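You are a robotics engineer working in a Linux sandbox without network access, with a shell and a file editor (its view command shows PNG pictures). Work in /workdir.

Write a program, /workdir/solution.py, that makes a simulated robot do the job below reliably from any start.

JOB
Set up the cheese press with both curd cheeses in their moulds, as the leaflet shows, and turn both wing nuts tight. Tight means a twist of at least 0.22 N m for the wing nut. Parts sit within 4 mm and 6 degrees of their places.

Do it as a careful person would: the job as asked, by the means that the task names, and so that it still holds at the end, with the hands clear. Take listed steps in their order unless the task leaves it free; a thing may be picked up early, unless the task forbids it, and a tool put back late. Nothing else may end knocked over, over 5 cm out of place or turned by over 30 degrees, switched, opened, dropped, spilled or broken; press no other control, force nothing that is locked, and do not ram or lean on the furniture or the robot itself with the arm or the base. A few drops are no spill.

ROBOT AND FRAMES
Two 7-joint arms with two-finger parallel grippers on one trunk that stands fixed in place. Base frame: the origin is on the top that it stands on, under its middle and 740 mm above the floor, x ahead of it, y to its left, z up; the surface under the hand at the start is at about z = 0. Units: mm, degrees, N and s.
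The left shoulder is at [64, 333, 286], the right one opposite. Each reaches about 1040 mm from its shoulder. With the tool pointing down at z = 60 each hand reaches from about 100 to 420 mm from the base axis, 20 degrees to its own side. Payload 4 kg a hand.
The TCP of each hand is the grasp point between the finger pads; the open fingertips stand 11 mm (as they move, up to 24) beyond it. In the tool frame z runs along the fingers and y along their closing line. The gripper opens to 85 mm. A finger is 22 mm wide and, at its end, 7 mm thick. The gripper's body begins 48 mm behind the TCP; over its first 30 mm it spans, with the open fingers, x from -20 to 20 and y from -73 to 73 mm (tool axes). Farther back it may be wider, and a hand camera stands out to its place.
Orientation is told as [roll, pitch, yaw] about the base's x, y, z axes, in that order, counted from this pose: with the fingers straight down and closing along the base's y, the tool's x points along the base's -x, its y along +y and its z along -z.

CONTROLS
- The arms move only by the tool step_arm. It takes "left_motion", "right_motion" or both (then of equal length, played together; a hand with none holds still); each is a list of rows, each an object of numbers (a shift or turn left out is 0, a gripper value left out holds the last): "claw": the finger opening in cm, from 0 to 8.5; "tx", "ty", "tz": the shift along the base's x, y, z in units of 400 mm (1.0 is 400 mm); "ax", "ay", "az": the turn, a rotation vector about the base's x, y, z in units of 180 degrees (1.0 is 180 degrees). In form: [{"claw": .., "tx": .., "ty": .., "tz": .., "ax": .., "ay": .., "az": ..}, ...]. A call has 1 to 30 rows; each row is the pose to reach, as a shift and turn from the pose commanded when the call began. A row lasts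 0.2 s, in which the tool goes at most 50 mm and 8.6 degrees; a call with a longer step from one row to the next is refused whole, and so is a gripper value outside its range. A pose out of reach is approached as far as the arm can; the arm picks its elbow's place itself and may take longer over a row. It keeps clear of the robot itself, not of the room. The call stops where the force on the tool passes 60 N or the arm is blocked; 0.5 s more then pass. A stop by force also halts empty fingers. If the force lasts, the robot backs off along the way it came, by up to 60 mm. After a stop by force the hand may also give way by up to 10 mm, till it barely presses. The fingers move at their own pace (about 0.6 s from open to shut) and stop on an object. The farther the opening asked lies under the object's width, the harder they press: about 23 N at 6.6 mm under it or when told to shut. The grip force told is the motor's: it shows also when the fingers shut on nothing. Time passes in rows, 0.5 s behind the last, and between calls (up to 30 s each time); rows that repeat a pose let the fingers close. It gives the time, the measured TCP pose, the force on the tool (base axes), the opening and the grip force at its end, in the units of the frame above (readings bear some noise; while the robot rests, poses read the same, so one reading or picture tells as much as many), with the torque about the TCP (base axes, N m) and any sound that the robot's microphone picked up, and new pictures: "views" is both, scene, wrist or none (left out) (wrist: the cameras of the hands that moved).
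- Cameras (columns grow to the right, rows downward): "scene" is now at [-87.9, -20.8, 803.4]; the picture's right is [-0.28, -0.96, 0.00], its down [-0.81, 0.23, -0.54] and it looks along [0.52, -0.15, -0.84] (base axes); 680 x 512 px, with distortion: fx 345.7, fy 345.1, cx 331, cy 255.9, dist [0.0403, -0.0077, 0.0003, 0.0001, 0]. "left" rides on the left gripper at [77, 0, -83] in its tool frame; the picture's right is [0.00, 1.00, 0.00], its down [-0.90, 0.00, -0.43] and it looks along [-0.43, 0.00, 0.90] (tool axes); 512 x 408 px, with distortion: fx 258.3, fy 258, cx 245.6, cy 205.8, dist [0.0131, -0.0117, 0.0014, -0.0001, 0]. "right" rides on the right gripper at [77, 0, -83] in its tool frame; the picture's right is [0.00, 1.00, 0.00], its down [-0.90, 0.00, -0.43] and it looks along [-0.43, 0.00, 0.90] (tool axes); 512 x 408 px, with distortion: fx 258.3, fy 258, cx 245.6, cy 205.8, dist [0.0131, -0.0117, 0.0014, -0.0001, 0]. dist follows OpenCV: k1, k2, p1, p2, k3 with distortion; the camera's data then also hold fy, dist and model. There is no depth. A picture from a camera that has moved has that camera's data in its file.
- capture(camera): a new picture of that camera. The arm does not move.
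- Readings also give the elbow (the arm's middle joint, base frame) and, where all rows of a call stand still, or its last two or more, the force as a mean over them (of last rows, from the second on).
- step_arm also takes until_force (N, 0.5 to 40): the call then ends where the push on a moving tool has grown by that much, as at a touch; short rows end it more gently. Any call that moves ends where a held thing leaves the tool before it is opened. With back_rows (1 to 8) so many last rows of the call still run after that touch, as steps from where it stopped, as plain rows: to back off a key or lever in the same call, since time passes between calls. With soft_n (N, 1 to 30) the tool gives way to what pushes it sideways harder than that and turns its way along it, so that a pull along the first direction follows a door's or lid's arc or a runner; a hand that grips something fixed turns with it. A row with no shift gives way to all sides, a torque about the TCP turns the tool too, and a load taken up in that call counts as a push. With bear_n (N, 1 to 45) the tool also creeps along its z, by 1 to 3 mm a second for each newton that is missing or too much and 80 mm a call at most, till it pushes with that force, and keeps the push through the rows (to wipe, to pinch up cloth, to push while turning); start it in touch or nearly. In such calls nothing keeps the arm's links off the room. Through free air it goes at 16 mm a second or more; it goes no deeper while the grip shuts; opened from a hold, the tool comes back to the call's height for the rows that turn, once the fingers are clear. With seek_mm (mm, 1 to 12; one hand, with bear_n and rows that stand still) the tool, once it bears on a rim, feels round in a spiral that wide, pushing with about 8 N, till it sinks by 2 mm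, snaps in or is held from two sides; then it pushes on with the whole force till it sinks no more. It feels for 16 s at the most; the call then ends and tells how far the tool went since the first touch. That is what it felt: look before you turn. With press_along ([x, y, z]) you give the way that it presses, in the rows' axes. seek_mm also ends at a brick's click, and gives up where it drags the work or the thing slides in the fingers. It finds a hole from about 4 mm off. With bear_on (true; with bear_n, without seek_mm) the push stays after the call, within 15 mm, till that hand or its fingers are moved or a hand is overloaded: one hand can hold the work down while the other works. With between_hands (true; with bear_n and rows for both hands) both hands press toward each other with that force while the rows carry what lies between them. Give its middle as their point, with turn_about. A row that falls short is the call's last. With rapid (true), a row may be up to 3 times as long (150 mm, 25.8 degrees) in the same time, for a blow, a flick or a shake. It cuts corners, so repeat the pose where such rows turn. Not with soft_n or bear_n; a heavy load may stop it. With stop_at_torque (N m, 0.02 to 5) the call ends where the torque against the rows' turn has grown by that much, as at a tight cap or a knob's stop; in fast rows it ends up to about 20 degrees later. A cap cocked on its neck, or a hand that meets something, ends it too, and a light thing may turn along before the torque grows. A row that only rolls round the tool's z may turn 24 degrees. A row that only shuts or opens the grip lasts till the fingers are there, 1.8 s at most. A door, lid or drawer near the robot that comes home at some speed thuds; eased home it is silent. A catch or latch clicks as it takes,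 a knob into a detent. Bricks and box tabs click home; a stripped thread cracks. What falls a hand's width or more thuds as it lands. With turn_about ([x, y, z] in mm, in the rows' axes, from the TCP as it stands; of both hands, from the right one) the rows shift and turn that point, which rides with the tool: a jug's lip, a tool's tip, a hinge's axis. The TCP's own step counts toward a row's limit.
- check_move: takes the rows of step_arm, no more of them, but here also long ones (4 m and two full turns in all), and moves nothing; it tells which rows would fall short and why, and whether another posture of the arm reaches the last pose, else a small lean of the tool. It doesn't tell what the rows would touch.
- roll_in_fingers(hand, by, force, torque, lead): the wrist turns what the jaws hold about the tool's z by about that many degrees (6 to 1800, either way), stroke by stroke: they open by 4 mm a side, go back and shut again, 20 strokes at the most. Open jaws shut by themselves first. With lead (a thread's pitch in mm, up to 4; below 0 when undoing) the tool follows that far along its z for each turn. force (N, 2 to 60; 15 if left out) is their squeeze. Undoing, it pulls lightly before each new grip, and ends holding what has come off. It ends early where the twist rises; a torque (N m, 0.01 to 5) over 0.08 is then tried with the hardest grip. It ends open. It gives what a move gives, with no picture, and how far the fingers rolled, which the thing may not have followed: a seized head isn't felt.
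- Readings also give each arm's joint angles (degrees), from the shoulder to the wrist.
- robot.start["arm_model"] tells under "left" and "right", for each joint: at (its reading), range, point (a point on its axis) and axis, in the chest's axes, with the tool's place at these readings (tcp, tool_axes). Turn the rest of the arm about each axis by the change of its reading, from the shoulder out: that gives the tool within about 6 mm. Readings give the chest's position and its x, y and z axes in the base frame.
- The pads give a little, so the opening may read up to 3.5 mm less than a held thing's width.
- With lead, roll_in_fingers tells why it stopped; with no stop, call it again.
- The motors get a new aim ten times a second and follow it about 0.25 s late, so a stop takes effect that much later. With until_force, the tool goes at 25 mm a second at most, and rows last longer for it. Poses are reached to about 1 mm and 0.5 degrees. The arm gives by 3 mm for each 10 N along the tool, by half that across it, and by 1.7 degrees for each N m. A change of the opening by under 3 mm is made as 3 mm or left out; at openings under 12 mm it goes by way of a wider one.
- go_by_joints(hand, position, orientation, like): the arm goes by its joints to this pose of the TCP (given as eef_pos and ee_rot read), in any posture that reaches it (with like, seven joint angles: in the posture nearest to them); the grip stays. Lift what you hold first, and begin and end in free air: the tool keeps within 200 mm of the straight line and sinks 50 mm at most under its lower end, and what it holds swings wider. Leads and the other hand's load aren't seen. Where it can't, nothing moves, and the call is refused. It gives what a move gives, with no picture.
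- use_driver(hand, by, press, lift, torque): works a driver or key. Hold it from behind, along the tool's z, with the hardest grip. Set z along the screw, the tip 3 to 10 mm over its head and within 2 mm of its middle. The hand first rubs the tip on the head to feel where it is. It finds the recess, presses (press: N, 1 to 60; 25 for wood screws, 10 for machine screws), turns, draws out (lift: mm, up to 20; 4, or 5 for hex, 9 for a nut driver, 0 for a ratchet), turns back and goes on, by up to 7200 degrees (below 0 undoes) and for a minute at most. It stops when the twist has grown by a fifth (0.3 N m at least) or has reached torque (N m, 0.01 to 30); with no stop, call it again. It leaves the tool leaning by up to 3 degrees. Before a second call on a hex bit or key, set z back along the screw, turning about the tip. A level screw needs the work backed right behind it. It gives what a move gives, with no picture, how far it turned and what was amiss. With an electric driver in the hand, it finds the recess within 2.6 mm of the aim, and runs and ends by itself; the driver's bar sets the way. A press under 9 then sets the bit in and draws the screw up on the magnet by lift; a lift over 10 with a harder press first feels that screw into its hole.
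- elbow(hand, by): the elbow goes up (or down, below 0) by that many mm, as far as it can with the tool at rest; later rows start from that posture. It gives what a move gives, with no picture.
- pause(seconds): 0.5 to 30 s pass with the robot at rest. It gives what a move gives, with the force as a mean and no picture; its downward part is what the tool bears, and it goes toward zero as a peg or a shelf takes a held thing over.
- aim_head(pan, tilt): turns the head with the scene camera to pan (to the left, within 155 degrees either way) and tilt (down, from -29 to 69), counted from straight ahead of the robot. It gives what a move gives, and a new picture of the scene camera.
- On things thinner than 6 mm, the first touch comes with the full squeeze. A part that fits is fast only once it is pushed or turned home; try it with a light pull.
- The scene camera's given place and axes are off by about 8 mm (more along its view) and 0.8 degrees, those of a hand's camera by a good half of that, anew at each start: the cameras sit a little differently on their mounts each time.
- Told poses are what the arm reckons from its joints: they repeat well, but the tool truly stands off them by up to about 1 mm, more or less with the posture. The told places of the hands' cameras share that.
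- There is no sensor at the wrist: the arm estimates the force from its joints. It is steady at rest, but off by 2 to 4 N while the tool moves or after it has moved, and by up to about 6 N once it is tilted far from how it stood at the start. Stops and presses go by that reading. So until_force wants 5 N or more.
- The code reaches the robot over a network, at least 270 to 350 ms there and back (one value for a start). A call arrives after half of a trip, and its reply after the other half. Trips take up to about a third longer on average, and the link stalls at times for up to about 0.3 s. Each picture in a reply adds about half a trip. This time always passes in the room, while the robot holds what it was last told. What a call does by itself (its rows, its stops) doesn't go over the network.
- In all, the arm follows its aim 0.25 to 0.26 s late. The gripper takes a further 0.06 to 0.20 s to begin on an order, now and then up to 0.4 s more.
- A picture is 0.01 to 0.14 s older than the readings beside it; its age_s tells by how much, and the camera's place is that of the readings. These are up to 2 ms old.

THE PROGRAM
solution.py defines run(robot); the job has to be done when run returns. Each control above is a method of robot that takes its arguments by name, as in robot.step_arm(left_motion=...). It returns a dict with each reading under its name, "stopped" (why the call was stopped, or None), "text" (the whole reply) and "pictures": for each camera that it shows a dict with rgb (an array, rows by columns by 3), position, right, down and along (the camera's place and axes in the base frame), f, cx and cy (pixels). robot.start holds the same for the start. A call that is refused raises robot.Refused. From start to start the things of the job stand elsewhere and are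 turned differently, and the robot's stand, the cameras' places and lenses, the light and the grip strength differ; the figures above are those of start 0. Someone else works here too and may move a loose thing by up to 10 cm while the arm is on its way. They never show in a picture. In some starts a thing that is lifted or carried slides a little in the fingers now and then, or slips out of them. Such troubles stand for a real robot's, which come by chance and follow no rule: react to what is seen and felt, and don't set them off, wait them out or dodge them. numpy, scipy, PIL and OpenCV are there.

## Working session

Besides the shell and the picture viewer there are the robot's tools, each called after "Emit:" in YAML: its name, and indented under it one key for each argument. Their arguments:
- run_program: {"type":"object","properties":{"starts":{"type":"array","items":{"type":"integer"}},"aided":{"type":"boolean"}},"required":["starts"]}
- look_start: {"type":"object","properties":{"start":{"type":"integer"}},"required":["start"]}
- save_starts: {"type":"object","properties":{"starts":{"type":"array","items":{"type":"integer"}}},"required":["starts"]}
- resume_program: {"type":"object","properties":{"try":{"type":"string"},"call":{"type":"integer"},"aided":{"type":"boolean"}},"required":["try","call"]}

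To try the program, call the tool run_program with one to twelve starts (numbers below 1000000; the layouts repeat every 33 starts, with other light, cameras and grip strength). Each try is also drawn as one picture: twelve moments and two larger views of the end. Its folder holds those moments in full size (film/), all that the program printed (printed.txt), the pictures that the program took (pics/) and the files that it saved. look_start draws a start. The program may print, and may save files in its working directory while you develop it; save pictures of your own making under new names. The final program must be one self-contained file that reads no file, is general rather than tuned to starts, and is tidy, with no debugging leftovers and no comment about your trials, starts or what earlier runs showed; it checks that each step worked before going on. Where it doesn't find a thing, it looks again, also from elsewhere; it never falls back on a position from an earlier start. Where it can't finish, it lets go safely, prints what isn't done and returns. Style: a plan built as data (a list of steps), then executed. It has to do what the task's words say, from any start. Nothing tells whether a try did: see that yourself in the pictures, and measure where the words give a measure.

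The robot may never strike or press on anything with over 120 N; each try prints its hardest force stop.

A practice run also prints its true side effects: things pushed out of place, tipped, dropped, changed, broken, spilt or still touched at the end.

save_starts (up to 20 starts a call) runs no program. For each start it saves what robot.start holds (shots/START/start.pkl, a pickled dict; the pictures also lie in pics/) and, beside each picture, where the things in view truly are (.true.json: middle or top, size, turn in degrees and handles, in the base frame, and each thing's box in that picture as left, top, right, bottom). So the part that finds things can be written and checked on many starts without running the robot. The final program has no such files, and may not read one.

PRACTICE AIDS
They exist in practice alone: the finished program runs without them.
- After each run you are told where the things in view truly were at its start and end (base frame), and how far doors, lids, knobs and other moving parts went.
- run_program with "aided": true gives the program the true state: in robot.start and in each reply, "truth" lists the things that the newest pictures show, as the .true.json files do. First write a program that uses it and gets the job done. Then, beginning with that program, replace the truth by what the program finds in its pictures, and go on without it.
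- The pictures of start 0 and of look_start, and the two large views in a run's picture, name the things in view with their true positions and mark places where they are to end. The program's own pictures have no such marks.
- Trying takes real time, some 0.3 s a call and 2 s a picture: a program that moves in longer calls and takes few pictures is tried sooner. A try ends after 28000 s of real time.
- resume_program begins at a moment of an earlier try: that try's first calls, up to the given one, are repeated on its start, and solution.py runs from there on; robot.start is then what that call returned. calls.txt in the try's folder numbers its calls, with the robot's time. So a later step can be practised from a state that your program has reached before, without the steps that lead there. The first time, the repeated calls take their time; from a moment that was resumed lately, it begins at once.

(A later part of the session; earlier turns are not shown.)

Emit:
run_program:
  starts: [223,224,225,226,227,228,229,230,231,232,233,234]

```text
start 223: the program ran to its end; ended at 1171 s after 428 calls; force stops 0; side effects: none; picture: runs/036_start223/film.png
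truly, at the start (base frame, mm): cheese press base middle [385.0, -150.0, 80.0], turned -90.0 degrees; whey tray middle [127.0, -62.0, 9.0], turned -77.0 degrees; wooden press bar middle [444.0, -579.0, 8.0], turned -85.0 degrees; red top bar middle [199.0, -511.0, 6.0], turned -86.0 degrees; cheese mould middle [469.0, 273.0, 24.0], turned 172.0 degrees; curd cheese middle [361.0, -677.0, 17.0], turned -36.0 degrees; wooden follower middle [313.0, 318.0, 14.0], turned -63.0 degrees; press spring middle [276.0, -626.0, 12.0], turned 72.0 degrees; cheese mould middle [624.0, 83.0, 24.0], turned -100.0 degrees; curd cheese middle [339.0, -333.0, 27.0], turned -167.0 degrees; wooden follower middle [477.0, 104.0, 14.0], turned -44.0 degrees; press spring middle [470.0, -381.0, 12.0], turned -156.0 degrees; wing nut middle [180.0, 187.0, 9.0], turned -62.0 degrees; wing nut middle [486.0, -20.0, 9.0], turned -101.0 degrees; curd board middle [301.0, -417.0, 5.0], turned -90.0 degrees; cheese press leaflet middle [638.0, -214.0, 133.0], turned -97.0 degrees
truly, at the end (base frame, mm): cheese press base middle [385.0, -149.0, 80.0], turned -90.0 degrees; whey tray middle [386.0, -150.0, 33.0], turned -90.0 degrees; wooden press bar middle [386.0, -149.0, 102.0], turned -90.0 degrees; red top bar middle [386.0, -149.0, 140.0], turned -90.0 degrees; cheese mould middle [386.0, -110.0, 52.0], turned 172.0 degrees; wooden follower middle [386.0, -110.0, 80.0], turned -33.0 degrees; press spring middle [385.0, -250.0, 121.0], turned 117.0 degrees; cheese mould middle [386.0, -191.0, 52.0], turned -116.0 degrees; wooden follower middle [387.0, -190.0, 80.0], turned -29.0 degrees; press spring middle [386.0, -49.0, 122.0], turned -97.0 degrees; wing nut middle [385.0, -47.0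, 155.0], turned -126.0 degrees; wing nut middle [385.0, -251.0, 154.0], turned 129.0 degrees
set the first cheese in its place: the cheese is not where it was
The press is set up and both wing nuts are tight.

start 224: the program ran to its end; ended at 1327 s after 484 calls; force stops 1, the hardest at 60 N; side effects: none; picture: runs/036_start224/film.png
truly, at the start (base frame, mm): cheese press base middle [378.0, 117.0, 80.0], turned -135.0 degrees; whey tray middle [724.0, 339.0, 9.0], turned -128.0 degrees; wooden press bar middle [197.0, -162.0, 8.0], turned 41.0 degrees; red top bar middle [251.0, -221.0, 6.0], turned -146.0 degrees; cheese mould middle [429.0, 414.0, 24.0], turned 57.0 degrees; curd cheese middle [435.0, -41.0, 17.0], turned -101.0 degrees; wooden follower middle [388.0, 312.0, 14.0], turned -79.0 degrees; press spring middle [-32.0, -192.0, 12.0], turned -73.0 degrees; cheese mould middle [802.0, 152.0, 24.0], turned -35.0 degrees; curd cheese middle [123.0, -118.0, 27.0], turned -115.0 degrees; wooden follower middle [529.0, 221.0, 14.0], turned -135.0 degrees; press spring middle [222.0, 247.0, 12.0], turned -59.0 degrees; wing nut middle [612.0, 474.0, 9.0], turned -95.0 degrees; wing nut middle [518.0, 85.0, 9.0], turned -37.0 degrees; cheese press leaflet middle [592.0, -101.0, 133.0], turned -134.0 degrees; curd board middle [119.0, -58.0, 5.0], turned -119.0 degrees
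truly, at the end (base frame, mm): cheese press base middle [379.0, 116.0, 80.0], turned -135.0 degrees; whey tray middle [379.0, 116.0, 33.0], turned -135.0 degrees; wooden press bar middle [379.0, 116.0, 102.0], turned 45.0 degrees; red top bar middle [379.0, 116.0, 140.0], turned -135.0 degrees; cheese mould middle [353.0, 87.0, 52.0], turned 27.0 degrees; wooden follower middle [407.0, 143.0, 80.0], turned -124.0 degrees; press spring middle [451.0, 186.0, 122.0], turned 14.0 degrees; cheese mould middle [407.0, 144.0, 52.0], turned 54.0 degrees; wooden follower middle [354.0, 87.0, 80.0], turned -178.0 degrees; press spring middle [309.0, 45.0, 121.0], turned -58.0 degrees; wing nut middle [451.0, 188.0, 155.0], turned -105.0 degrees; wing nut middle [307.0, 44.0, 154.0], turned 127.0 degrees
set the red bar in its place: the left arm was stopped: stopped in row 7 (left hand): the held thing left the tool; the commanded pose is now the measured one
set the red bar in its place: the left arm was stopped: stopped in row 3 (left hand): the force on the tool passed its limit at 60 N (the readings are from after the stop); the commanded pose is now the measured one
The press is set up and both wing nuts are tight.

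start 225: the program ran to its end; ended at 1519 s after 536 calls; force stops 0; side effects: none; picture: runs/036_start225/film.png
truly, at the start (base frame, mm): cheese press base middle [271.0, -63.0, 80.0], turned -11.0 degrees; whey tray middle [370.0, 191.0, 9.0], turned -99.0 degrees; wooden press bar middle [433.0, -348.0, 8.0], turned -91.0 degrees; red top bar middle [527.0, -283.0, 6.0], turned -96.0 degrees; cheese mould middle [503.0, 94.0, 24.0], turned -50.0 degrees; curd cheese middle [334.0, -280.0, 27.0], turned 10.0 degrees; wooden follower middle [622.0, 230.0, 14.0], turned 27.0 degrees; press spring middle [464.0, -525.0, 12.0], turned 145.0 degrees; cheese mould middle [188.0, 115.0, 24.0], turned -30.0 degrees; curd cheese middle [227.0, -373.0, 24.0], turned -36.0 degrees; wooden follower middle [223.0, 232.0, 14.0], turned 105.0 degrees; press spring middle [578.0, -460.0, 12.0], turned 176.0 degrees; wing nut middle [475.0, -18.0, 9.0], turned 46.0 degrees; wing nut middle [473.0, 407.0, 9.0], turned 11.0 degrees; cheese press leaflet middle [686.0, -82.0, 133.0], turned -93.0 degrees; curd board middle [301.0, -346.0, 5.0], turned -119.0 degrees
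truly, at the end (base frame, mm): cheese press base middle [248.0, -63.0, 80.0], turned -12.0 degrees; whey tray middle [248.0, -62.0, 33.0], turned 169.0 degrees; wooden press bar middle [248.0, -63.0, 102.0], turned -12.0 degrees; red top bar middle [248.0, -62.0, 139.0], turned -12.0 degrees; cheese mould middle [208.0, -54.0, 52.0], turned -4.0 degrees; wooden follower middle [208.0, -54.0, 80.0], turned 15.0 degrees; cheese mould middle [289.0, -70.0, 52.0], turned -100.0 degrees; wooden follower middle [289.0, -70.0, 79.0], turned 48.0 degrees; wing nut middle [149.0, -42.0, 155.0], turned 109.0 degrees; wing nut middle [348.0, -83.0, 154.0], turned 1.0 degrees
set the wooden bar in its place: the wooden bar jams 15 mm over its seat
set the second spring in its place: the spring is not where it was
turn the first wing nut down to the bar: the fingers missed the wing nut
turn the first wing nut down to the bar: the press is not where it was
turn the second wing nut tight: the left arm was stopped: stopped in row 19 (left hand): the held thing left the tool; the commanded pose is now the measured one
turn the second wing nut tight: the fingers missed the wing nut
turn the second wing nut tight: the wing nut has not come down to the bar
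The press is set up and both wing nuts are tight.

start 226: the program ran to its end; ended at 1135 s after 425 calls; force stops 0; side effects: none; picture: runs/036_start226/film.png
truly, at the start (base frame, mm): cheese press base middle [493.0, -5.0, 80.0], turned 73.0 degrees; whey tray middle [282.0, 84.0, 9.0], turned -123.0 degrees; wooden press bar middle [265.0, -412.0, 8.0], turned 74.0 degrees; red top bar middle [643.0, -369.0, 6.0], turned -60.0 degrees; cheese mould middle [516.0, 230.0, 24.0], turned 73.0 degrees; curd cheese middle [287.0, -213.0, 17.0], turned 127.0 degrees; wooden follower middle [239.0, 244.0, 14.0], turned 23.0 degrees; press spring middle [449.0, -472.0, 12.0], turned 39.0 degrees; cheese mould middle [503.0, 352.0, 24.0], turned -93.0 degrees; curd cheese middle [444.0, -406.0, 17.0], turned -105.0 degrees; wooden follower middle [609.0, 428.0, 14.0], turned 98.0 degrees; press spring middle [256.0, -104.0, 12.0], turned 50.0 degrees; wing nut middle [562.0, 360.0, 9.0], turned 87.0 degrees; wing nut middle [462.0, 475.0, 9.0], turned 98.0 degrees; curd board middle [400.0, -265.0, 5.0], turned -90.0 degrees; cheese press leaflet middle [740.0, -8.0, 133.0], turned -92.0 degrees
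truly, at the end (base frame, mm): cheese press base middle [493.0, -4.0, 80.0], turned 72.0 degrees; whey tray middle [493.0, -4.0, 33.0], turned -107.0 degrees; wooden press bar middle [493.0, -4.0, 102.0], turned 73.0 degrees; red top bar middle [493.0, -5.0, 140.0], turned -107.0 degrees; cheese mould middle [506.0, 34.0, 52.0], turned 40.0 degrees; wooden follower middle [505.0, 34.0, 80.0], turned -39.0 degrees; cheese mould middle [482.0, -42.0, 52.0], turned -96.0 degrees; wooden follower middle [484.0, -42.0, 80.0], turned 96.0 degrees; wing nut middle [524.0, 93.0, 155.0], turned 159.0 degrees; wing nut middle [462.0, -102.0, 154.0], turned -111.0 degrees
The press is set up and both wing nuts are tight.

start 227: the program ran to its end; ended at 1162 s after 451 calls; force stops 0; side effects: none; picture: runs/036_start227/film.png
truly, at the start (base frame, mm): cheese press base middle [338.0, 149.0, 80.0], turned -51.0 degrees; whey tray middle [448.0, 311.0, 9.0], turned 147.0 degrees; wooden press bar middle [250.0, -205.0, 8.0], turned 35.0 degrees; red top bar middle [230.0, -370.0, 6.0], turned 56.0 degrees; cheese mould middle [724.0, 120.0, 24.0], turned -170.0 degrees; curd cheese middle [408.0, -91.0, 17.0], turned -49.0 degrees; wooden follower middle [592.0, 321.0, 14.0], turned -37.0 degrees; press spring middle [226.0, -6.0, 12.0], turned 166.0 degrees; cheese mould middle [592.0, 153.0, 24.0], turned -3.0 degrees; curd cheese middle [212.0, -99.0, 27.0], turned -103.0 degrees; wooden follower middle [765.0, 286.0, 14.0], turned -62.0 degrees; press spring middle [166.0, 42.0, 12.0], turned -158.0 degrees; wing nut middle [479.0, -6.0, 9.0], turned 85.0 degrees; wing nut middle [566.0, 459.0, 9.0], turned -49.0 degrees; cheese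 press leaflet middle [570.0, -181.0, 133.0], turned -142.0 degrees; curd board middle [153.0, -110.0, 5.0], turned -140.0 degrees
truly, at the end (base frame, mm): cheese press base middle [338.0, 149.0, 80.0], turned -50.0 degrees; whey tray middle [339.0, 149.0, 33.0], turned 130.0 degrees; wooden press bar middle [339.0, 149.0, 102.0], turned 130.0 degrees; red top bar middle [340.0, 149.0, 140.0], turned 130.0 degrees; cheese mould middle [363.0, 118.0, 52.0], turned 169.0 degrees; wooden follower middle [313.0, 178.0, 80.0], turned -102.0 degrees; press spring middle [274.0, 226.0, 123.0], turned 126.0 degrees; cheese mould middle [312.0, 178.0, 52.0], turned -22.0 degrees; wooden follower middle [364.0, 119.0, 80.0], turned -172.0 degrees; wing nut middle [404.0, 70.0, 154.0], turned -30.0 degrees; wing nut middle [273.0, 227.0, 156.0], turned 131.0 degrees
The press is set up and both wing nuts are tight.

start 228: the program ran to its end; ended at 1159 s after 418 calls; force stops 0; side effects: none; picture: runs/036_start228/film.png
truly, at the start (base frame, mm): cheese press base middle [247.0, -72.0, 80.0], turned -18.0 degrees; whey tray middle [460.0, 162.0, 9.0], turned -58.0 degrees; wooden press bar middle [447.0, -350.0, 8.0], turned -90.0 degrees; red top bar middle [500.0, -317.0, 6.0], turned -87.0 degrees; cheese mould middle [479.0, -17.0, 24.0], turned -11.0 degrees; curd cheese middle [350.0, -333.0, 27.0], turned 102.0 degrees; wooden follower middle [281.0, 302.0, 14.0], turned -125.0 degrees; press spring middle [486.0, -501.0, 12.0], turned -49.0 degrees; cheese mould middle [388.0, 308.0, 24.0], turned 73.0 degrees; curd cheese middle [221.0, -270.0, 17.0], turned 61.0 degrees; wooden follower middle [193.0, 401.0, 14.0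], turned 136.0 degrees; press spring middle [270.0, -397.0, 12.0], turned 127.0 degrees; wing nut middle [569.0, 299.0, 9.0], turned 21.0 degrees; wing nut middle [285.0, 155.0, 9.0], turned 140.0 degrees; curd board middle [350.0, -315.0, 5.0], turned -90.0 degrees; cheese press leaflet middle [679.0, -29.0, 133.0], turned -92.0 degrees
truly, at the end (base frame, mm): cheese press base middle [236.0, -70.0, 80.0], turned -17.0 degrees; whey tray middle [237.0, -70.0, 33.0], turned -17.0 degrees; wooden press bar middle [236.0, -70.0, 102.0], turned -17.0 degrees; red top bar middle [237.0, -70.0, 140.0], turned -17.0 degrees; cheese mould middle [275.0, -82.0, 52.0], turned 32.0 degrees; curd cheese middle [200.0, -60.0, 49.0], turned 160.0 degrees; wooden follower middle [275.0, -82.0, 80.0], turned -127.0 degrees; cheese mould middle [199.0, -60.0, 52.0], turned -49.0 degrees; wooden follower middle [198.0, -60.0, 80.0], turned -166.0 degrees; wing nut middle [334.0, -100.0, 154.0], turned -157.0 degrees; wing nut middle [139.0, -41.0, 156.0], turned 18.0 degrees
set the tray in its place: the tray is not where it was
set the second spring in its place: the spring is not where it was
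The press is set up and both wing nuts are tight.

start 229: the program ran to its end; ended at 1367 s after 482 calls; force stops 0; side effects: none; picture: runs/036_start229/film.png
truly, at the start (base frame, mm): cheese press base middle [378.0, 117.0, 80.0], turned -135.0 degrees; whey tray middle [501.0, 385.0, 9.0], turned -117.0 degrees; wooden press bar middle [202.0, -109.0, 8.0], turned -132.0 degrees; red top bar middle [326.0, -113.0, 6.0], turned 51.0 degrees; cheese mould middle [557.0, 230.0, 24.0], turned 118.0 degrees; curd cheese middle [119.0, 35.0, 22.0], turned -42.0 degrees; wooden follower middle [708.0, 181.0, 14.0], turned -41.0 degrees; press spring middle [208.0, -265.0, 12.0], turned 160.0 degrees; cheese mould middle [366.0, 309.0, 24.0], turned -56.0 degrees; curd cheese middle [68.0, -132.0, 22.0], turned -146.0 degrees; wooden follower middle [748.0, 364.0, 14.0], turned 64.0 degrees; press spring middle [18.0, -194.0, 12.0], turned -88.0 degrees; wing nut middle [250.0, 212.0, 9.0], turned 153.0 degrees; wing nut middle [552.0, 73.0, 9.0], turned 10.0 degrees; cheese press leaflet middle [572.0, -129.0, 133.0], turned -138.0 degrees
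truly, at the end (base frame, mm): cheese press base middle [378.0, 117.0, 80.0], turned -135.0 degrees; whey tray middle [379.0, 116.0, 33.0], turned -135.0 degrees; wooden press bar middle [378.0, 117.0, 102.0], turned -135.0 degrees; red top bar middle [379.0, 117.0, 140.0], turned 45.0 degrees; cheese mould middle [351.0, 89.0, 52.0], turned 134.0 degrees; wooden follower middle [351.0, 88.0, 79.0], turned -56.0 degrees; cheese mould middle [406.0, 144.0, 52.0], turned -76.0 degrees; wooden follower middle [405.0, 143.0, 80.0], turned 59.0 degrees; wing nut middle [306.0, 45.0, 154.0], turned -36.0 degrees; wing nut middle [451.0, 189.0, 156.0], turned -122.0 degrees
set the tray in its place: the left arm was stopped: stopped in row 7 (left hand): the held thing left the tool; the commanded pose is now the measured one
set the second cheese in its place: the right arm was stopped: stopped in row 6 (right hand): the held thing left the tool; the commanded pose is now the measured one
set the first spring in its place: the spring is not where it was
The press is set up and both wing nuts are tight.

start 230: the program ran to its end; ended at 1177 s after 437 calls; force stops 0; side effects: none; picture: runs/036_start230/film.png
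truly, at the start (base frame, mm): cheese press base middle [377.0, -166.0, 80.0], turned -95.0 degrees; whey tray middle [151.0, 123.0, 9.0], turned 33.0 degrees; wooden press bar middle [457.0, -452.0, 8.0], turned -90.0 degrees; red top bar middle [525.0, -533.0, 6.0], turned 86.0 degrees; cheese mould middle [517.0, -95.0, 24.0], turned -61.0 degrees; curd cheese middle [190.0, -135.0, 17.0], turned -22.0 degrees; wooden follower middle [324.0, 376.0, 14.0], turned -143.0 degrees; press spring middle [190.0, -427.0, 12.0], turned -7.0 degrees; cheese mould middle [506.0, 319.0, 24.0], turned 153.0 degrees; curd cheese middle [243.0, -266.0, 17.0], turned -127.0 degrees; wooden follower middle [402.0, 138.0, 14.0], turned 23.0 degrees; press spring middle [262.0, -405.0, 12.0], turned 129.0 degrees; wing nut middle [485.0, 148.0, 9.0], turned 123.0 degrees; wing nut middle [365.0, 44.0, 9.0], turned -117.0 degrees; cheese press leaflet middle [679.0, -150.0, 133.0], turned -90.0 degrees; curd board middle [350.0, -415.0, 5.0], turned -90.0 degrees
truly, at the end (base frame, mm): cheese press base middle [377.0, -165.0, 80.0], turned -95.0 degrees; whey tray middle [378.0, -166.0, 33.0], turned -95.0 degrees; wooden press bar middle [376.0, -166.0, 102.0], turned -95.0 degrees; red top bar middle [377.0, -165.0, 140.0], turned 85.0 degrees; cheese mould middle [382.0, -126.0, 52.0], turned -66.0 degrees; wooden follower middle [374.0, -206.0, 80.0], turned 46.0 degrees; press spring middle [368.0, -265.0, 123.0], turned 19.0 degrees; cheese mould middle [374.0, -206.0, 52.0], turned 73.0 degrees; wooden follower middle [382.0, -125.0, 79.0], turned -12.0 degrees; wing nut middle [386.0, -64.0, 154.0], turned 71.0 degrees; wing nut middle [368.0, -267.0, 156.0],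 turned 173.0 degrees
The press is set up and both wing nuts are tight.

start 231: the program ran to its end; ended at 1212 s after 435 calls; force stops 0; side effects: none; picture: runs/036_start231/film.png
truly, at the start (base frame, mm): cheese press base middle [284.0, -242.0, 80.0], turned -159.0 degrees; whey tray middle [393.0, 11.0, 9.0], turned -1.0 degrees; wooden press bar middle [516.0, -442.0, 8.0], turned -89.0 degrees; red top bar middle [462.0, -734.0, 6.0], turned -177.0 degrees; cheese mould middle [549.0, -158.0, 24.0], turned 113.0 degrees; curd cheese middle [634.0, -582.0, 17.0], turned -65.0 degrees; wooden follower middle [496.0, 290.0, 14.0], turned -142.0 degrees; press spring middle [435.0, -648.0, 12.0], turned -138.0 degrees; cheese mould middle [388.0, 193.0, 24.0], turned 145.0 degrees; curd cheese middle [297.0, -584.0, 23.0], turned -82.0 degrees; wooden follower middle [681.0, 139.0, 14.0], turned -91.0 degrees; press spring middle [576.0, -489.0, 12.0], turned -123.0 degrees; wing nut middle [568.0, 82.0, 9.0], turned -77.0 degrees; wing nut middle [710.0, 41.0, 9.0], turned 55.0 degrees; curd board middle [289.0, -477.0, 5.0], turned -67.0 degrees
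truly, at the end (base frame, mm): cheese press base middle [283.0, -242.0, 80.0], turned -159.0 degrees; whey tray middle [284.0, -243.0, 33.0], turned 21.0 degrees; wooden press bar middle [283.0, -242.0, 102.0], turned 21.0 degrees; red top bar middle [283.0, -243.0, 140.0], turned 21.0 degrees; cheese mould middle [248.0, -257.0, 52.0], turned 75.0 degrees; wooden follower middle [320.0, -231.0, 80.0], turned -150.0 degrees; press spring middle [190.0, -279.0, 121.0], turned -177.0 degrees; cheese mould middle [320.0, -231.0, 52.0], turned 106.0 degrees; wooden follower middle [248.0, -258.0, 80.0], turned -99.0 degrees; press spring middle [377.0, -208.0, 124.0], turned -54.0 degrees; wing nut middle [379.0, -206.0, 156.0], turned 32.0 degrees; wing nut middle [188.0, -279.0, 154.0], turned 120.0 degrees; curd board middle [289.0, -477.0, 5.0], turned -67.0 degrees
The press is set up and both wing nuts are tight.

start 232: the program ran to its end; ended at 1107 s after 394 calls; force stops 0; side effects: none; picture: runs/036_start232/film.png
truly, at the start (base frame, mm): cheese press base middle [497.0, 1.0, 80.0], turned 95.0 degrees; whey tray middle [409.0, 259.0, 9.0], turned -88.0 degrees; wooden press bar middle [234.0, -42.0, 8.0], turned 108.0 degrees; red top bar middle [594.0, -386.0, 6.0], turned 84.0 degrees; cheese mould middle [226.0, 335.0, 24.0], turned 51.0 degrees; curd cheese middle [542.0, -198.0, 17.0], turned -112.0 degrees; wooden follower middle [306.0, 241.0, 14.0], turned 31.0 degrees; press spring middle [458.0, -516.0, 12.0], turned -177.0 degrees; cheese mould middle [566.0, 226.0, 24.0], turned 60.0 degrees; curd cheese middle [399.0, -278.0, 27.0], turned -50.0 degrees; wooden follower middle [352.0, 479.0, 14.0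], turned -55.0 degrees; press spring middle [430.0, -420.0, 12.0], turned -14.0 degrees; wing nut middle [550.0, 360.0, 9.0], turned -86.0 degrees; wing nut middle [352.0, 54.0, 9.0], turned 25.0 degrees; curd board middle [425.0, -282.0, 5.0], turned -94.0 degrees; cheese press leaflet middle [737.0, -14.0, 133.0], turned -91.0 degrees
truly, at the end (base frame, mm): cheese press base middle [498.0, 0.0, 80.0], turned 95.0 degrees; whey tray middle [499.0, 0.0, 33.0], turned -85.0 degrees; wooden press bar middle [499.0, 0.0, 102.0], turned 95.0 degrees; red top bar middle [499.0, 0.0, 139.0], turned 94.0 degrees; cheese mould middle [503.0, -40.0, 52.0], turned 40.0 degrees; wooden follower middle [497.0, 38.0, 80.0], turned 20.0 degrees; press spring middle [491.0, 100.0, 122.0], turned -83.0 degrees; cheese mould middle [496.0, 39.0, 52.0], turned 4.0 degrees; wooden follower middle [503.0, -41.0, 79.0], turned -126.0 degrees; press spring middle [507.0, -100.0, 121.0], turned 52.0 degrees; wing nut middle [506.0, -102.0, 154.0], turned -62.0 degrees; wing nut middle [490.0, 102.0, 155.0], turned 138.0 degrees
The press is set up and both wing nuts are tight.

start 233: the program ran to its end; ended at 1394 s after 516 calls; force stops 0; side effects: none; picture: runs/036_start233/film.png
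truly, at the start (base frame, mm): cheese press base middle [313.0, 163.0, 80.0], turned 172.0 degrees; whey tray middle [636.0, 292.0, 9.0], turned -91.0 degrees; wooden press bar middle [200.0, -200.0, 8.0], turned 43.0 degrees; red top bar middle [246.0, -298.0, 6.0], turned 22.0 degrees; cheese mould middle [466.0, 0.0, 24.0], turned -33.0 degrees; curd cheese middle [409.0, -130.0, 17.0], turned 103.0 degrees; wooden follower middle [870.0, 306.0, 14.0], turned -116.0 degrees; press spring middle [4.0, -237.0, 12.0], turned 57.0 degrees; cheese mould middle [475.0, 348.0, 24.0], turned 52.0 degrees; curd cheese middle [176.0, 34.0, 17.0], turned 50.0 degrees; wooden follower middle [832.0, 412.0, 14.0], turned 31.0 degrees; press spring middle [-26.0, -141.0, 12.0], turned 7.0 degrees; wing nut middle [756.0, 224.0, 9.0], turned -22.0 degrees; wing nut middle [717.0, 167.0, 9.0], turned 49.0 degrees; cheese press leaflet middle [632.0, -142.0, 133.0], turned -133.0 degrees; curd board middle [202.0, -81.0, 5.0], turned -135.0 degrees
truly, at the end (base frame, mm): cheese press base middle [313.0, 162.0, 80.0], turned 171.0 degrees; whey tray middle [313.0, 162.0, 33.0], turned -9.0 degrees; wooden press bar middle [313.0, 163.0, 102.0], turned -9.0 degrees; red top bar middle [314.0, 163.0, 140.0], turned -9.0 degrees; cheese mould middle [351.0, 155.0, 52.0], turned 19.0 degrees; wooden follower middle [274.0, 169.0, 80.0], turned 133.0 degrees; cheese mould middle [274.0, 169.0, 52.0], turned -35.0 degrees; wooden follower middle [351.0, 156.0, 80.0], turned -127.0 degrees; wing nut middle [414.0, 147.0, 154.0], turned -79.0 degrees; wing nut middle [213.0, 178.0, 156.0], turned -99.0 degrees
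set the second mould in its place: the left arm was stopped: stopped in row 7 (left hand): the held thing left the tool; the commanded pose is now the measured one
set the second mould in its place: the mould is not in the fingers as it should be
set the second cheese in its place: the cheese is not where it was
set the second spring in its place: the spring is not where it was
The press is set up and both wing nuts are tight.

start 234: the program ran to its end; ended at 1555 s after 546 calls; force stops 0; side effects: none; picture: runs/036_start234/film.png
truly, at the start (base frame, mm): cheese press base middle [336.0, 140.0, 80.0], turned 139.0 degrees; whey tray middle [499.0, 234.0, 9.0], turned 116.0 degrees; wooden press bar middle [205.0, -204.0, 8.0], turned -135.0 degrees; red top bar middle [227.0, -280.0, 6.0], turned -127.0 degrees; cheese mould middle [742.0, 104.0, 24.0], turned 77.0 degrees; curd cheese middle [162.0, -128.0, 27.0], turned 127.0 degrees; wooden follower middle [679.0, 194.0, 14.0], turned -32.0 degrees; press spring middle [277.0, 23.0, 12.0], turned 174.0 degrees; cheese mould middle [377.0, 384.0, 24.0], turned -101.0 degrees; curd cheese middle [365.0, -79.0, 17.0], turned -112.0 degrees; wooden follower middle [553.0, 64.0, 14.0], turned 14.0 degrees; press spring middle [33.0, -210.0, 12.0], turned -95.0 degrees; wing nut middle [644.0, 344.0, 9.0], turned -165.0 degrees; wing nut middle [671.0, 271.0, 9.0], turned -127.0 degrees; cheese press leaflet middle [586.0, -161.0, 133.0], turned -135.0 degrees; curd board middle [206.0, -81.0, 5.0], turned -144.0 degrees
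truly, at the end (base frame, mm): cheese press base middle [335.0, 139.0, 80.0], turned 138.0 degrees; whey tray middle [334.0, 139.0, 33.0], turned -42.0 degrees; wooden press bar middle [335.0, 140.0, 102.0], turned -42.0 degrees; red top bar middle [335.0, 140.0, 140.0], turned 138.0 degrees; cheese mould middle [305.0, 165.0, 52.0], turned 140.0 degrees; wooden follower middle [306.0, 164.0, 80.0], turned 2.0 degrees; press spring middle [260.0, 207.0, 123.0], turned 148.0 degrees; cheese mould middle [364.0, 113.0, 52.0], turned -158.0 degrees; wooden follower middle [364.0, 114.0, 80.0], turned 18.0 degrees; press spring middle [411.0, 74.0, 121.0], turned -92.0 degrees; wing nut middle [411.0, 72.0, 154.0], turned -88.0 degrees; wing nut middle [258.0, 207.0, 156.0], turned -124.0 degrees
set the first cheese in its place: the cheese is not where it was
set the first wing nut in its place: the left arm was stopped: stopped in row 7 (left hand): the held thing left the tool; the commanded pose is now the measured one
set the first wing nut in its place: the left arm was stopped: stopped in row 7 (left hand): the held thing left the tool; the commanded pose is now the measured one
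set the first wing nut in its place: the fingers missed the wing nut
set the first wing nut in its place: the left arm was stopped: stopped in row 7 (left hand): the held thing left the tool; the commanded pose is now the measured one
set the second wing nut in its place: the left arm was stopped: stopped in row 7 (left hand): the held thing left the tool; the commanded pose is now the measured one
The press is set up and both wing nuts are tight.
```

```bash
cd /workdir; cmp solution.py dev/final_036.py && echo same; ls runs/036_start225 runs/036_start225/film; wc -l runs/036_start225/calls.txt; tail -n 190 runs/036_start225/calls.txt | cut -c1-170
```

```text
same
runs/036_start225:
calls.txt
film
film.png
pics
printed.txt
solution.py

runs/036_start225/film:
00_0s.png
01_75s.png
02_105s.png
03_199s.png
04_291s.png
05_363s.png
06_501s.png
07_622s.png
08_870s.png
09_1199s.png
10_1334s.png
11_1519s.png
536 runs/036_start225/calls.txt
347 915.4 s go_by_joints
348 920.3 s go_by_joints
349 925.3 s go_by_joints
350 925.6 s capture
351 930.2 s step_arm
352 930.6 s capture
353 933.2 s step_arm
354 934.9 s step_arm
355 937.1 s step_arm
356 937.5 s capture
357 941.7 s go_by_joints
358 942.0 s capture
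359 943.8 s step_arm
360 944.2 s capture
361 948.3 s step_arm
362 950.0 s step_arm
363 951.4 s step_arm
364 953.5 s step_arm
365 953.9 s capture
366 955.1 s step_arm
367 961.5 s go_by_joints
368 961.8 s capture
369 965.1 s step_arm
370 967.1 s step_arm
371 969.0 s step_arm
372 973.1 s step_arm
373 978.6 s step_arm
374 985.9 s step_arm
375 991.4 s step_arm
376 993.6 s step_arm
377 995.1 s step_arm
378 997.0 s step_arm
379 998.0 s step_arm
380 1002.0 s go_by_joints
381 1002.3 s capture
382 1006.9 s step_arm
383 1009.0 s step_arm
384 1011.1 s step_arm
385 1013.6 s step_arm
386 1019.0 s step_arm
387 1024.9 s step_arm
388 1030.5 s step_arm
389 1036.5 s step_arm
390 1042.9 s step_arm
391 1048.2 s step_arm
392 1054.5 s step_arm
393 1062.1 s step_arm
394 1068.3 s step_arm
395 1073.6 s step_arm
396 1080.9 s step_arm
397 1086.2 s step_arm
398 1092.6 s step_arm
399 1099.5 s step_arm
400 1106.2 s step_arm
401 1111.4 s step_arm
402 1117.8 s step_arm
403 1123.9 s step_arm
404 1130.2 s step_arm
405 1135.5 s step_arm
406 1138.5 s step_arm
407 1140.2 s step_arm
408 1140.5 s capture
409 1143.3 s step_arm
410 1143.7 s capture
411 1160.5 s step_arm
412 1162.2 s step_arm
413 1163.2 s step_arm
414 1173.1 s go_by_joints
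415 1173.5 s capture
416 1178.5 s step_arm
417 1180.0 s step_arm
418 1181.0 s step_arm
419 1181.3 s capture
420 1190.5 s go_by_joints
421 1190.9 s capture
422 1194.7 s step_arm
423 1196.8 s step_arm
424 1198.8 s step_arm
425 1202.1 s step_arm
426 1207.6 s step_arm
427 1213.5 s step_arm
428 1219.6 s step_arm
429 1221.1 s step_arm
430 1223.3 s step_arm
431 1224.4 s step_arm
432 1226.1 s go_by_joints
433 1226.5 s capture
434 1230.8 s step_arm
435 1232.8 s step_arm
436 1234.9 s step_arm
437 1237.7 s step_arm
438 1243.1 s step_arm
439 1249.1 s step_arm
440 1254.4 s step_arm
441 1256.6 s step_arm
442 1258.1 s step_arm
443 1260.0 s step_arm
444 1261.0 s step_arm
445 1262.7 s go_by_joints
446 1263.0 s capture
447 1267.1 s step_arm
448 1269.2 s step_arm
449 1271.2 s step_arm
450 1274.2 s step_arm
451 1279.7 s step_arm
452 1287.5 s step_arm
453 1293.1 s step_arm
454 1298.5 s step_arm
455 1304.8 s step_arm
456 1310.4 s step_arm
457 1317.1 s step_arm
458 1322.4 s step_arm
459 1328.5 s step_arm
460 1333.7 s step_arm
461 1340.1 s step_arm
462 1345.3 s step_arm
463 1351.5 s step_arm
464 1356.8 s step_arm
465 1363.0 s step_arm
466 1369.4 s step_arm
467 1375.8 s step_arm
468 1381.0 s step_arm
469 1387.2 s step_arm
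470 1392.8 s step_arm
471 1398.9 s step_arm
472 1404.5 s step_arm
473 1410.5 s step_arm
474 1412.8 s step_arm
475 1413.9 s step_arm
476 1415.1 s step_arm
477 1417.0 s step_arm
478 1418.6 s step_arm
479 1419.0 s capture
480 1420.9 s step_arm
481 1422.7 s step_arm
482 1423.8 s step_arm
483 1426.8 s go_by_joints
484 1427.2 s capture
485 1428.9 s step_arm
486 1431.1 s step_arm
487 1433.2 s step_arm
488 1435.2 s step_arm
489 1436.2 s step_arm
490 1437.5 s step_arm
491 1439.3 s step_arm
492 1441.0 s step_arm
493 1441.3 s capture
494 1444.3 s go_by_joints
495 1444.7 s capture
496 1449.8 s step_arm
497 1452.0 s step_arm
498 1454.2 s step_arm
499 1456.4 s step_arm
500 1457.4 s step_arm
501 1458.5 s step_arm
502 1459.5 s step_arm
503 1464.9 s step_arm
504 1466.8 s step_arm
505 1467.9 s step_arm
506 1468.9 s step_arm
507 1470.0 s step_arm
508 1471.0 s step_arm
509 1472.1 s step_arm
510 1473.1 s step_arm
511 1474.2 s step_arm
512 1475.2 s step_arm
513 1476.3 s step_arm
514 1477.5 s step_arm
515 1479.7 s step_arm
516 1480.8 s step_arm
517 1481.8 s step_arm
518 1482.9 s step_arm
519 1484.0 s step_arm
520 1485.3 s step_arm
521 1487.3 s step_arm
522 1489.0 s step_arm
523 1489.3 s capture
524 1495.4 s go_by_joints
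525 1495.8 s capture
526 1497.5 s step_arm
527 1499.7 s step_arm
528 1502.0 s step_arm
529 1503.9 s step_arm
530 1505.0 s step_arm
531 1506.3 s step_arm
532 1508.1 s step_arm
533 1509.8 s step_arm
534 1510.1 s capture
535 1514.7 s go_by_joints
536 1518.6 s go_by_joints
```

View /workdir/runs/036_start225/film.png

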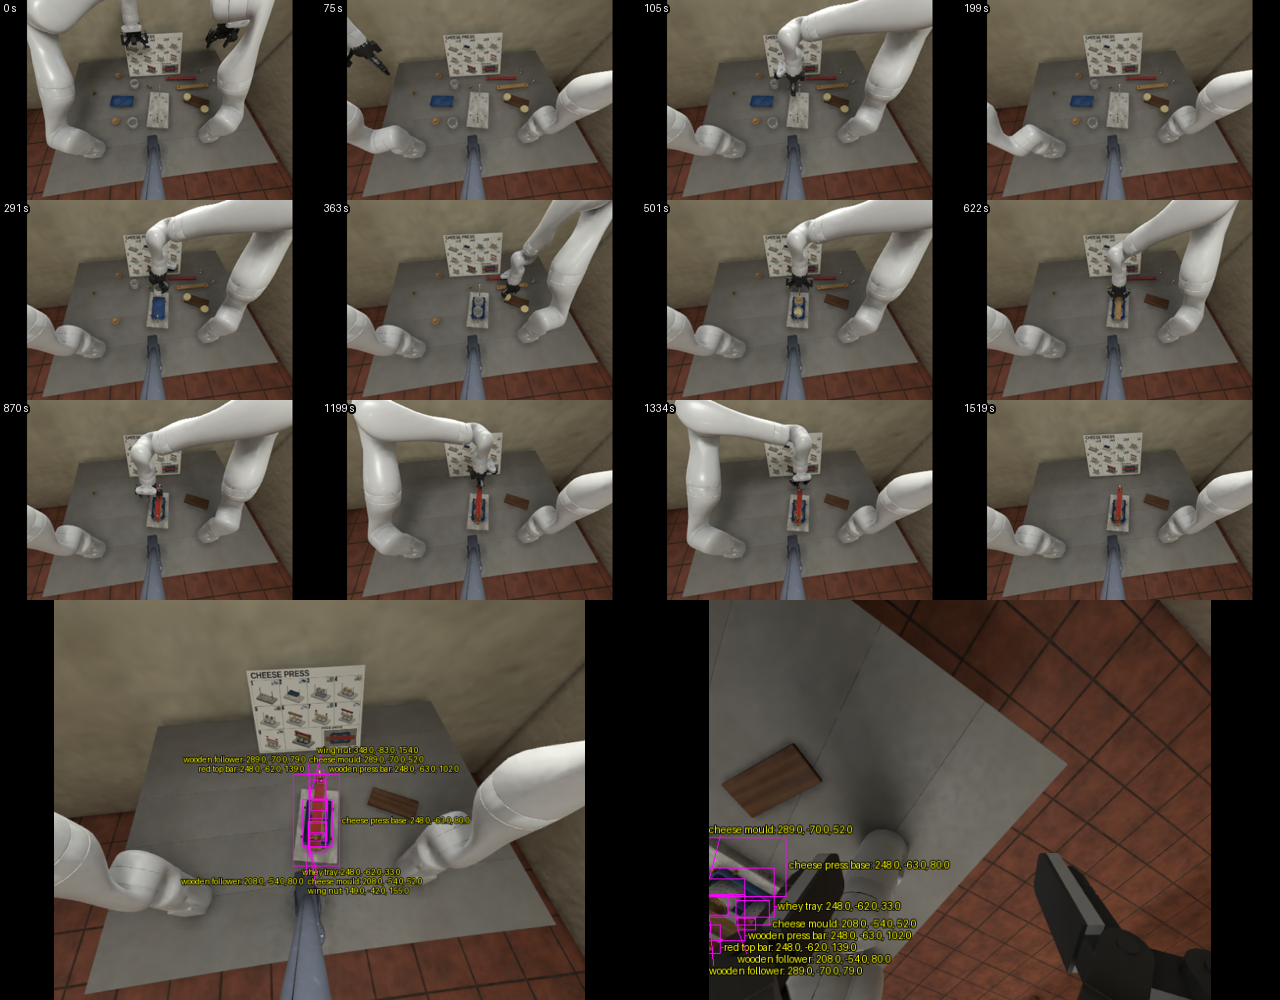

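```bash
cd /workdir; ls runs/036_start225/pics | tail -n 50; cat dev/mont.py; sed -n 2325,2392p solution.py
```

```text
378_right.json
378_right.png
380_right.json
380_right.png
386_right.json
386_right.png
392_left.json
392_left.png
394_left.json
394_left.png
398_left.json
398_left.png
400_left.json
400_left.png
402_left.json
402_left.png
407_left.json
407_left.png
410_left.json
410_left.png
424_left.json
424_left.png
454_left.json
454_left.png
456_left.json
456_left.png
461_left.json
461_left.png
465_left.json
465_left.png
467_left.json
467_left.png
480_left.json
480_left.png
494_left.json
494_left.png
529_left.json
529_left.png
534_left.json
534_left.png
543_left.json
543_left.png
545_left.json
545_left.png
574_left.json
574_left.png
576_left.json
576_left.png
585_left.json
585_left.png
import cv2,numpy as np
def mont(ims,cols,path,scale=1.0):
    ims=[cv2.resize(i,None,fx=scale,fy=scale,interpolation=cv2.INTER_CUBIC if scale>=1 else cv2.INTER_AREA) if scale!=1 else i for i in ims]
    h=max(i.shape[0] for i in ims); w=max(i.shape[1] for i in ims)
    rows=(len(ims)+cols-1)//cols
    out=np.zeros((rows*h,cols*w,3),np.uint8)
    for k,i in enumerate(ims):
        out[k//cols*h:k//cols*h+i.shape[0],k%cols*w:k%cols*w+i.shape[1]]=i
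    cv2.imwrite(path,out[:,:,::-1])
        self.sight_press(scene.host(kind, side))
        for _ in range(3):
            planned = tool(seat.entry + 8)
            body.glide(hand, planned, step=10)
            self.sight_press()
            if np.abs(difference(planned, tool(seat.entry + 8))).max() < 1.5:
                break
        if kind == "cheese":
            goal = tool(seat.entry + 2 - self.grasp.grip.tips)
            above = self.lower(tool(seat.entry + 4), goal, step=(2, 1.5), seat=goal)
        else:
            lowest = seat.height - (1.5 if kind == "follower" else 3)
            heights = sorted((seat.entry + 4, seat.entry - 5, seat.height + 4, lowest), reverse=True)
            above = self.lower(*map(tool, heights), step=(2, 1.2, 5, 1.2), seat=tool(seat.height))
            if above > 3:
                body.play(hand, [body.aim(hand)] * 2, bear_n=7, seek_mm=3, press_along=[0, 0, -1])
                above = body.pose(hand)[2, 3] - tool(seat.height)[2, 3]
        if above > 3:
            body.glide(hand, tool(seat.entry + 10), step=6)
            self.grasp.known = False
            self.seek_press()
            raise Trouble(f"the {kind} jams {above:.0f} mm over its seat")
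        part = scene.press[kind, side] = self.let_go()
        part.pose = scene.seat(kind, side) @ spin
        body.glide(hand, tool(seat.entry + 10), look, step=(10, 25))
        body.set_fingers(hand, WIDE_OPEN)
        seated = scene.sight_seated(self.look(), part)
        body.glide(hand, top, step=25)
        if not seated and not scene.sight_seated(self.look(), part):
            scene.unseat(kind, side)
            raise Trouble(f"the {kind} is not in its seat")

    # -------------------------------------------------------------- the wing nuts

    def sight_nut(self, side):
        """Measure how a wing nut is turned and how far down its post it is."""
        view, nut = self.sight_press(), self.scene.press["wing nut", side]
        place, others = self.scene.seat("wing nut", side), self.scene.things(nut)
        poses = np.array([flat(*place[:2, 3], yaw, height) for yaw in range(0, 180, 3)
                          for height in np.arange(NUT_HOME - 3, NUT_HOME + 11, 0.7)]).reshape(12, -1, 4, 4)
        matches = np.array([Outline(view, Thing("wing nut", group[len(group) // 2]), others).match(group)
                            for group in poses])
        pose = poses.reshape(-1, 4, 4)[matches.argmax()]
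        frame = flat(*pose[:2, 3], yaw_of(view.tool), pose[2, 3])
        pose = refine(view, [Thing("wing nut", pose)], others, (0.2, 0.5, 2, 0.01, 0.01, 3), frame) @ pose
        match = Outline(view, Thing("wing nut", pose), others).match(pose)
        if match < 0.25:
            raise Trouble("the wing nut is not on its post")
        nut.pose = pose
        return nut

    def screw(self, side, tight):
        """Turn a wing nut down its post by half turns: till it is just over the bar, or till it is tight."""
        body, planner = self.body, self.planner
        options = [(lanes[0].cost + 0.6 * (hand != self.hand), hand, lanes[0]) for hand in HANDS
                   for lanes in [planner.nut_lanes(hand, side)] if lanes]
        if not options:
            raise Trouble("no hand can turn the wing nut")
        _, hand, lane = min(options, key=first)
        yaw = yaw_of(lane.tools[-1] @ turn(z=-STROKE[1]) @ DOWN)
        self.use(hand)
        self.travel(hand, lane.joints)
        nut = self.sight_nut(side)
        roll, height = (yaw - yaw_of(nut.pose) - STROKE[0]) % 180 + STROKE[0], nut.pose[2, 3]
        body.glide(hand, planner.nut_tool(side, yaw, 200) @ turn(z=roll), opening=NUT_OPENING)
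        idle, is_tight = [], False
        while not is_tight and height > NUT_HOME + (-4 if tight else 1.0):
            home = planner.nut_tool(side, yaw, max(NUT_HOME + 4, height + 2.5))
```

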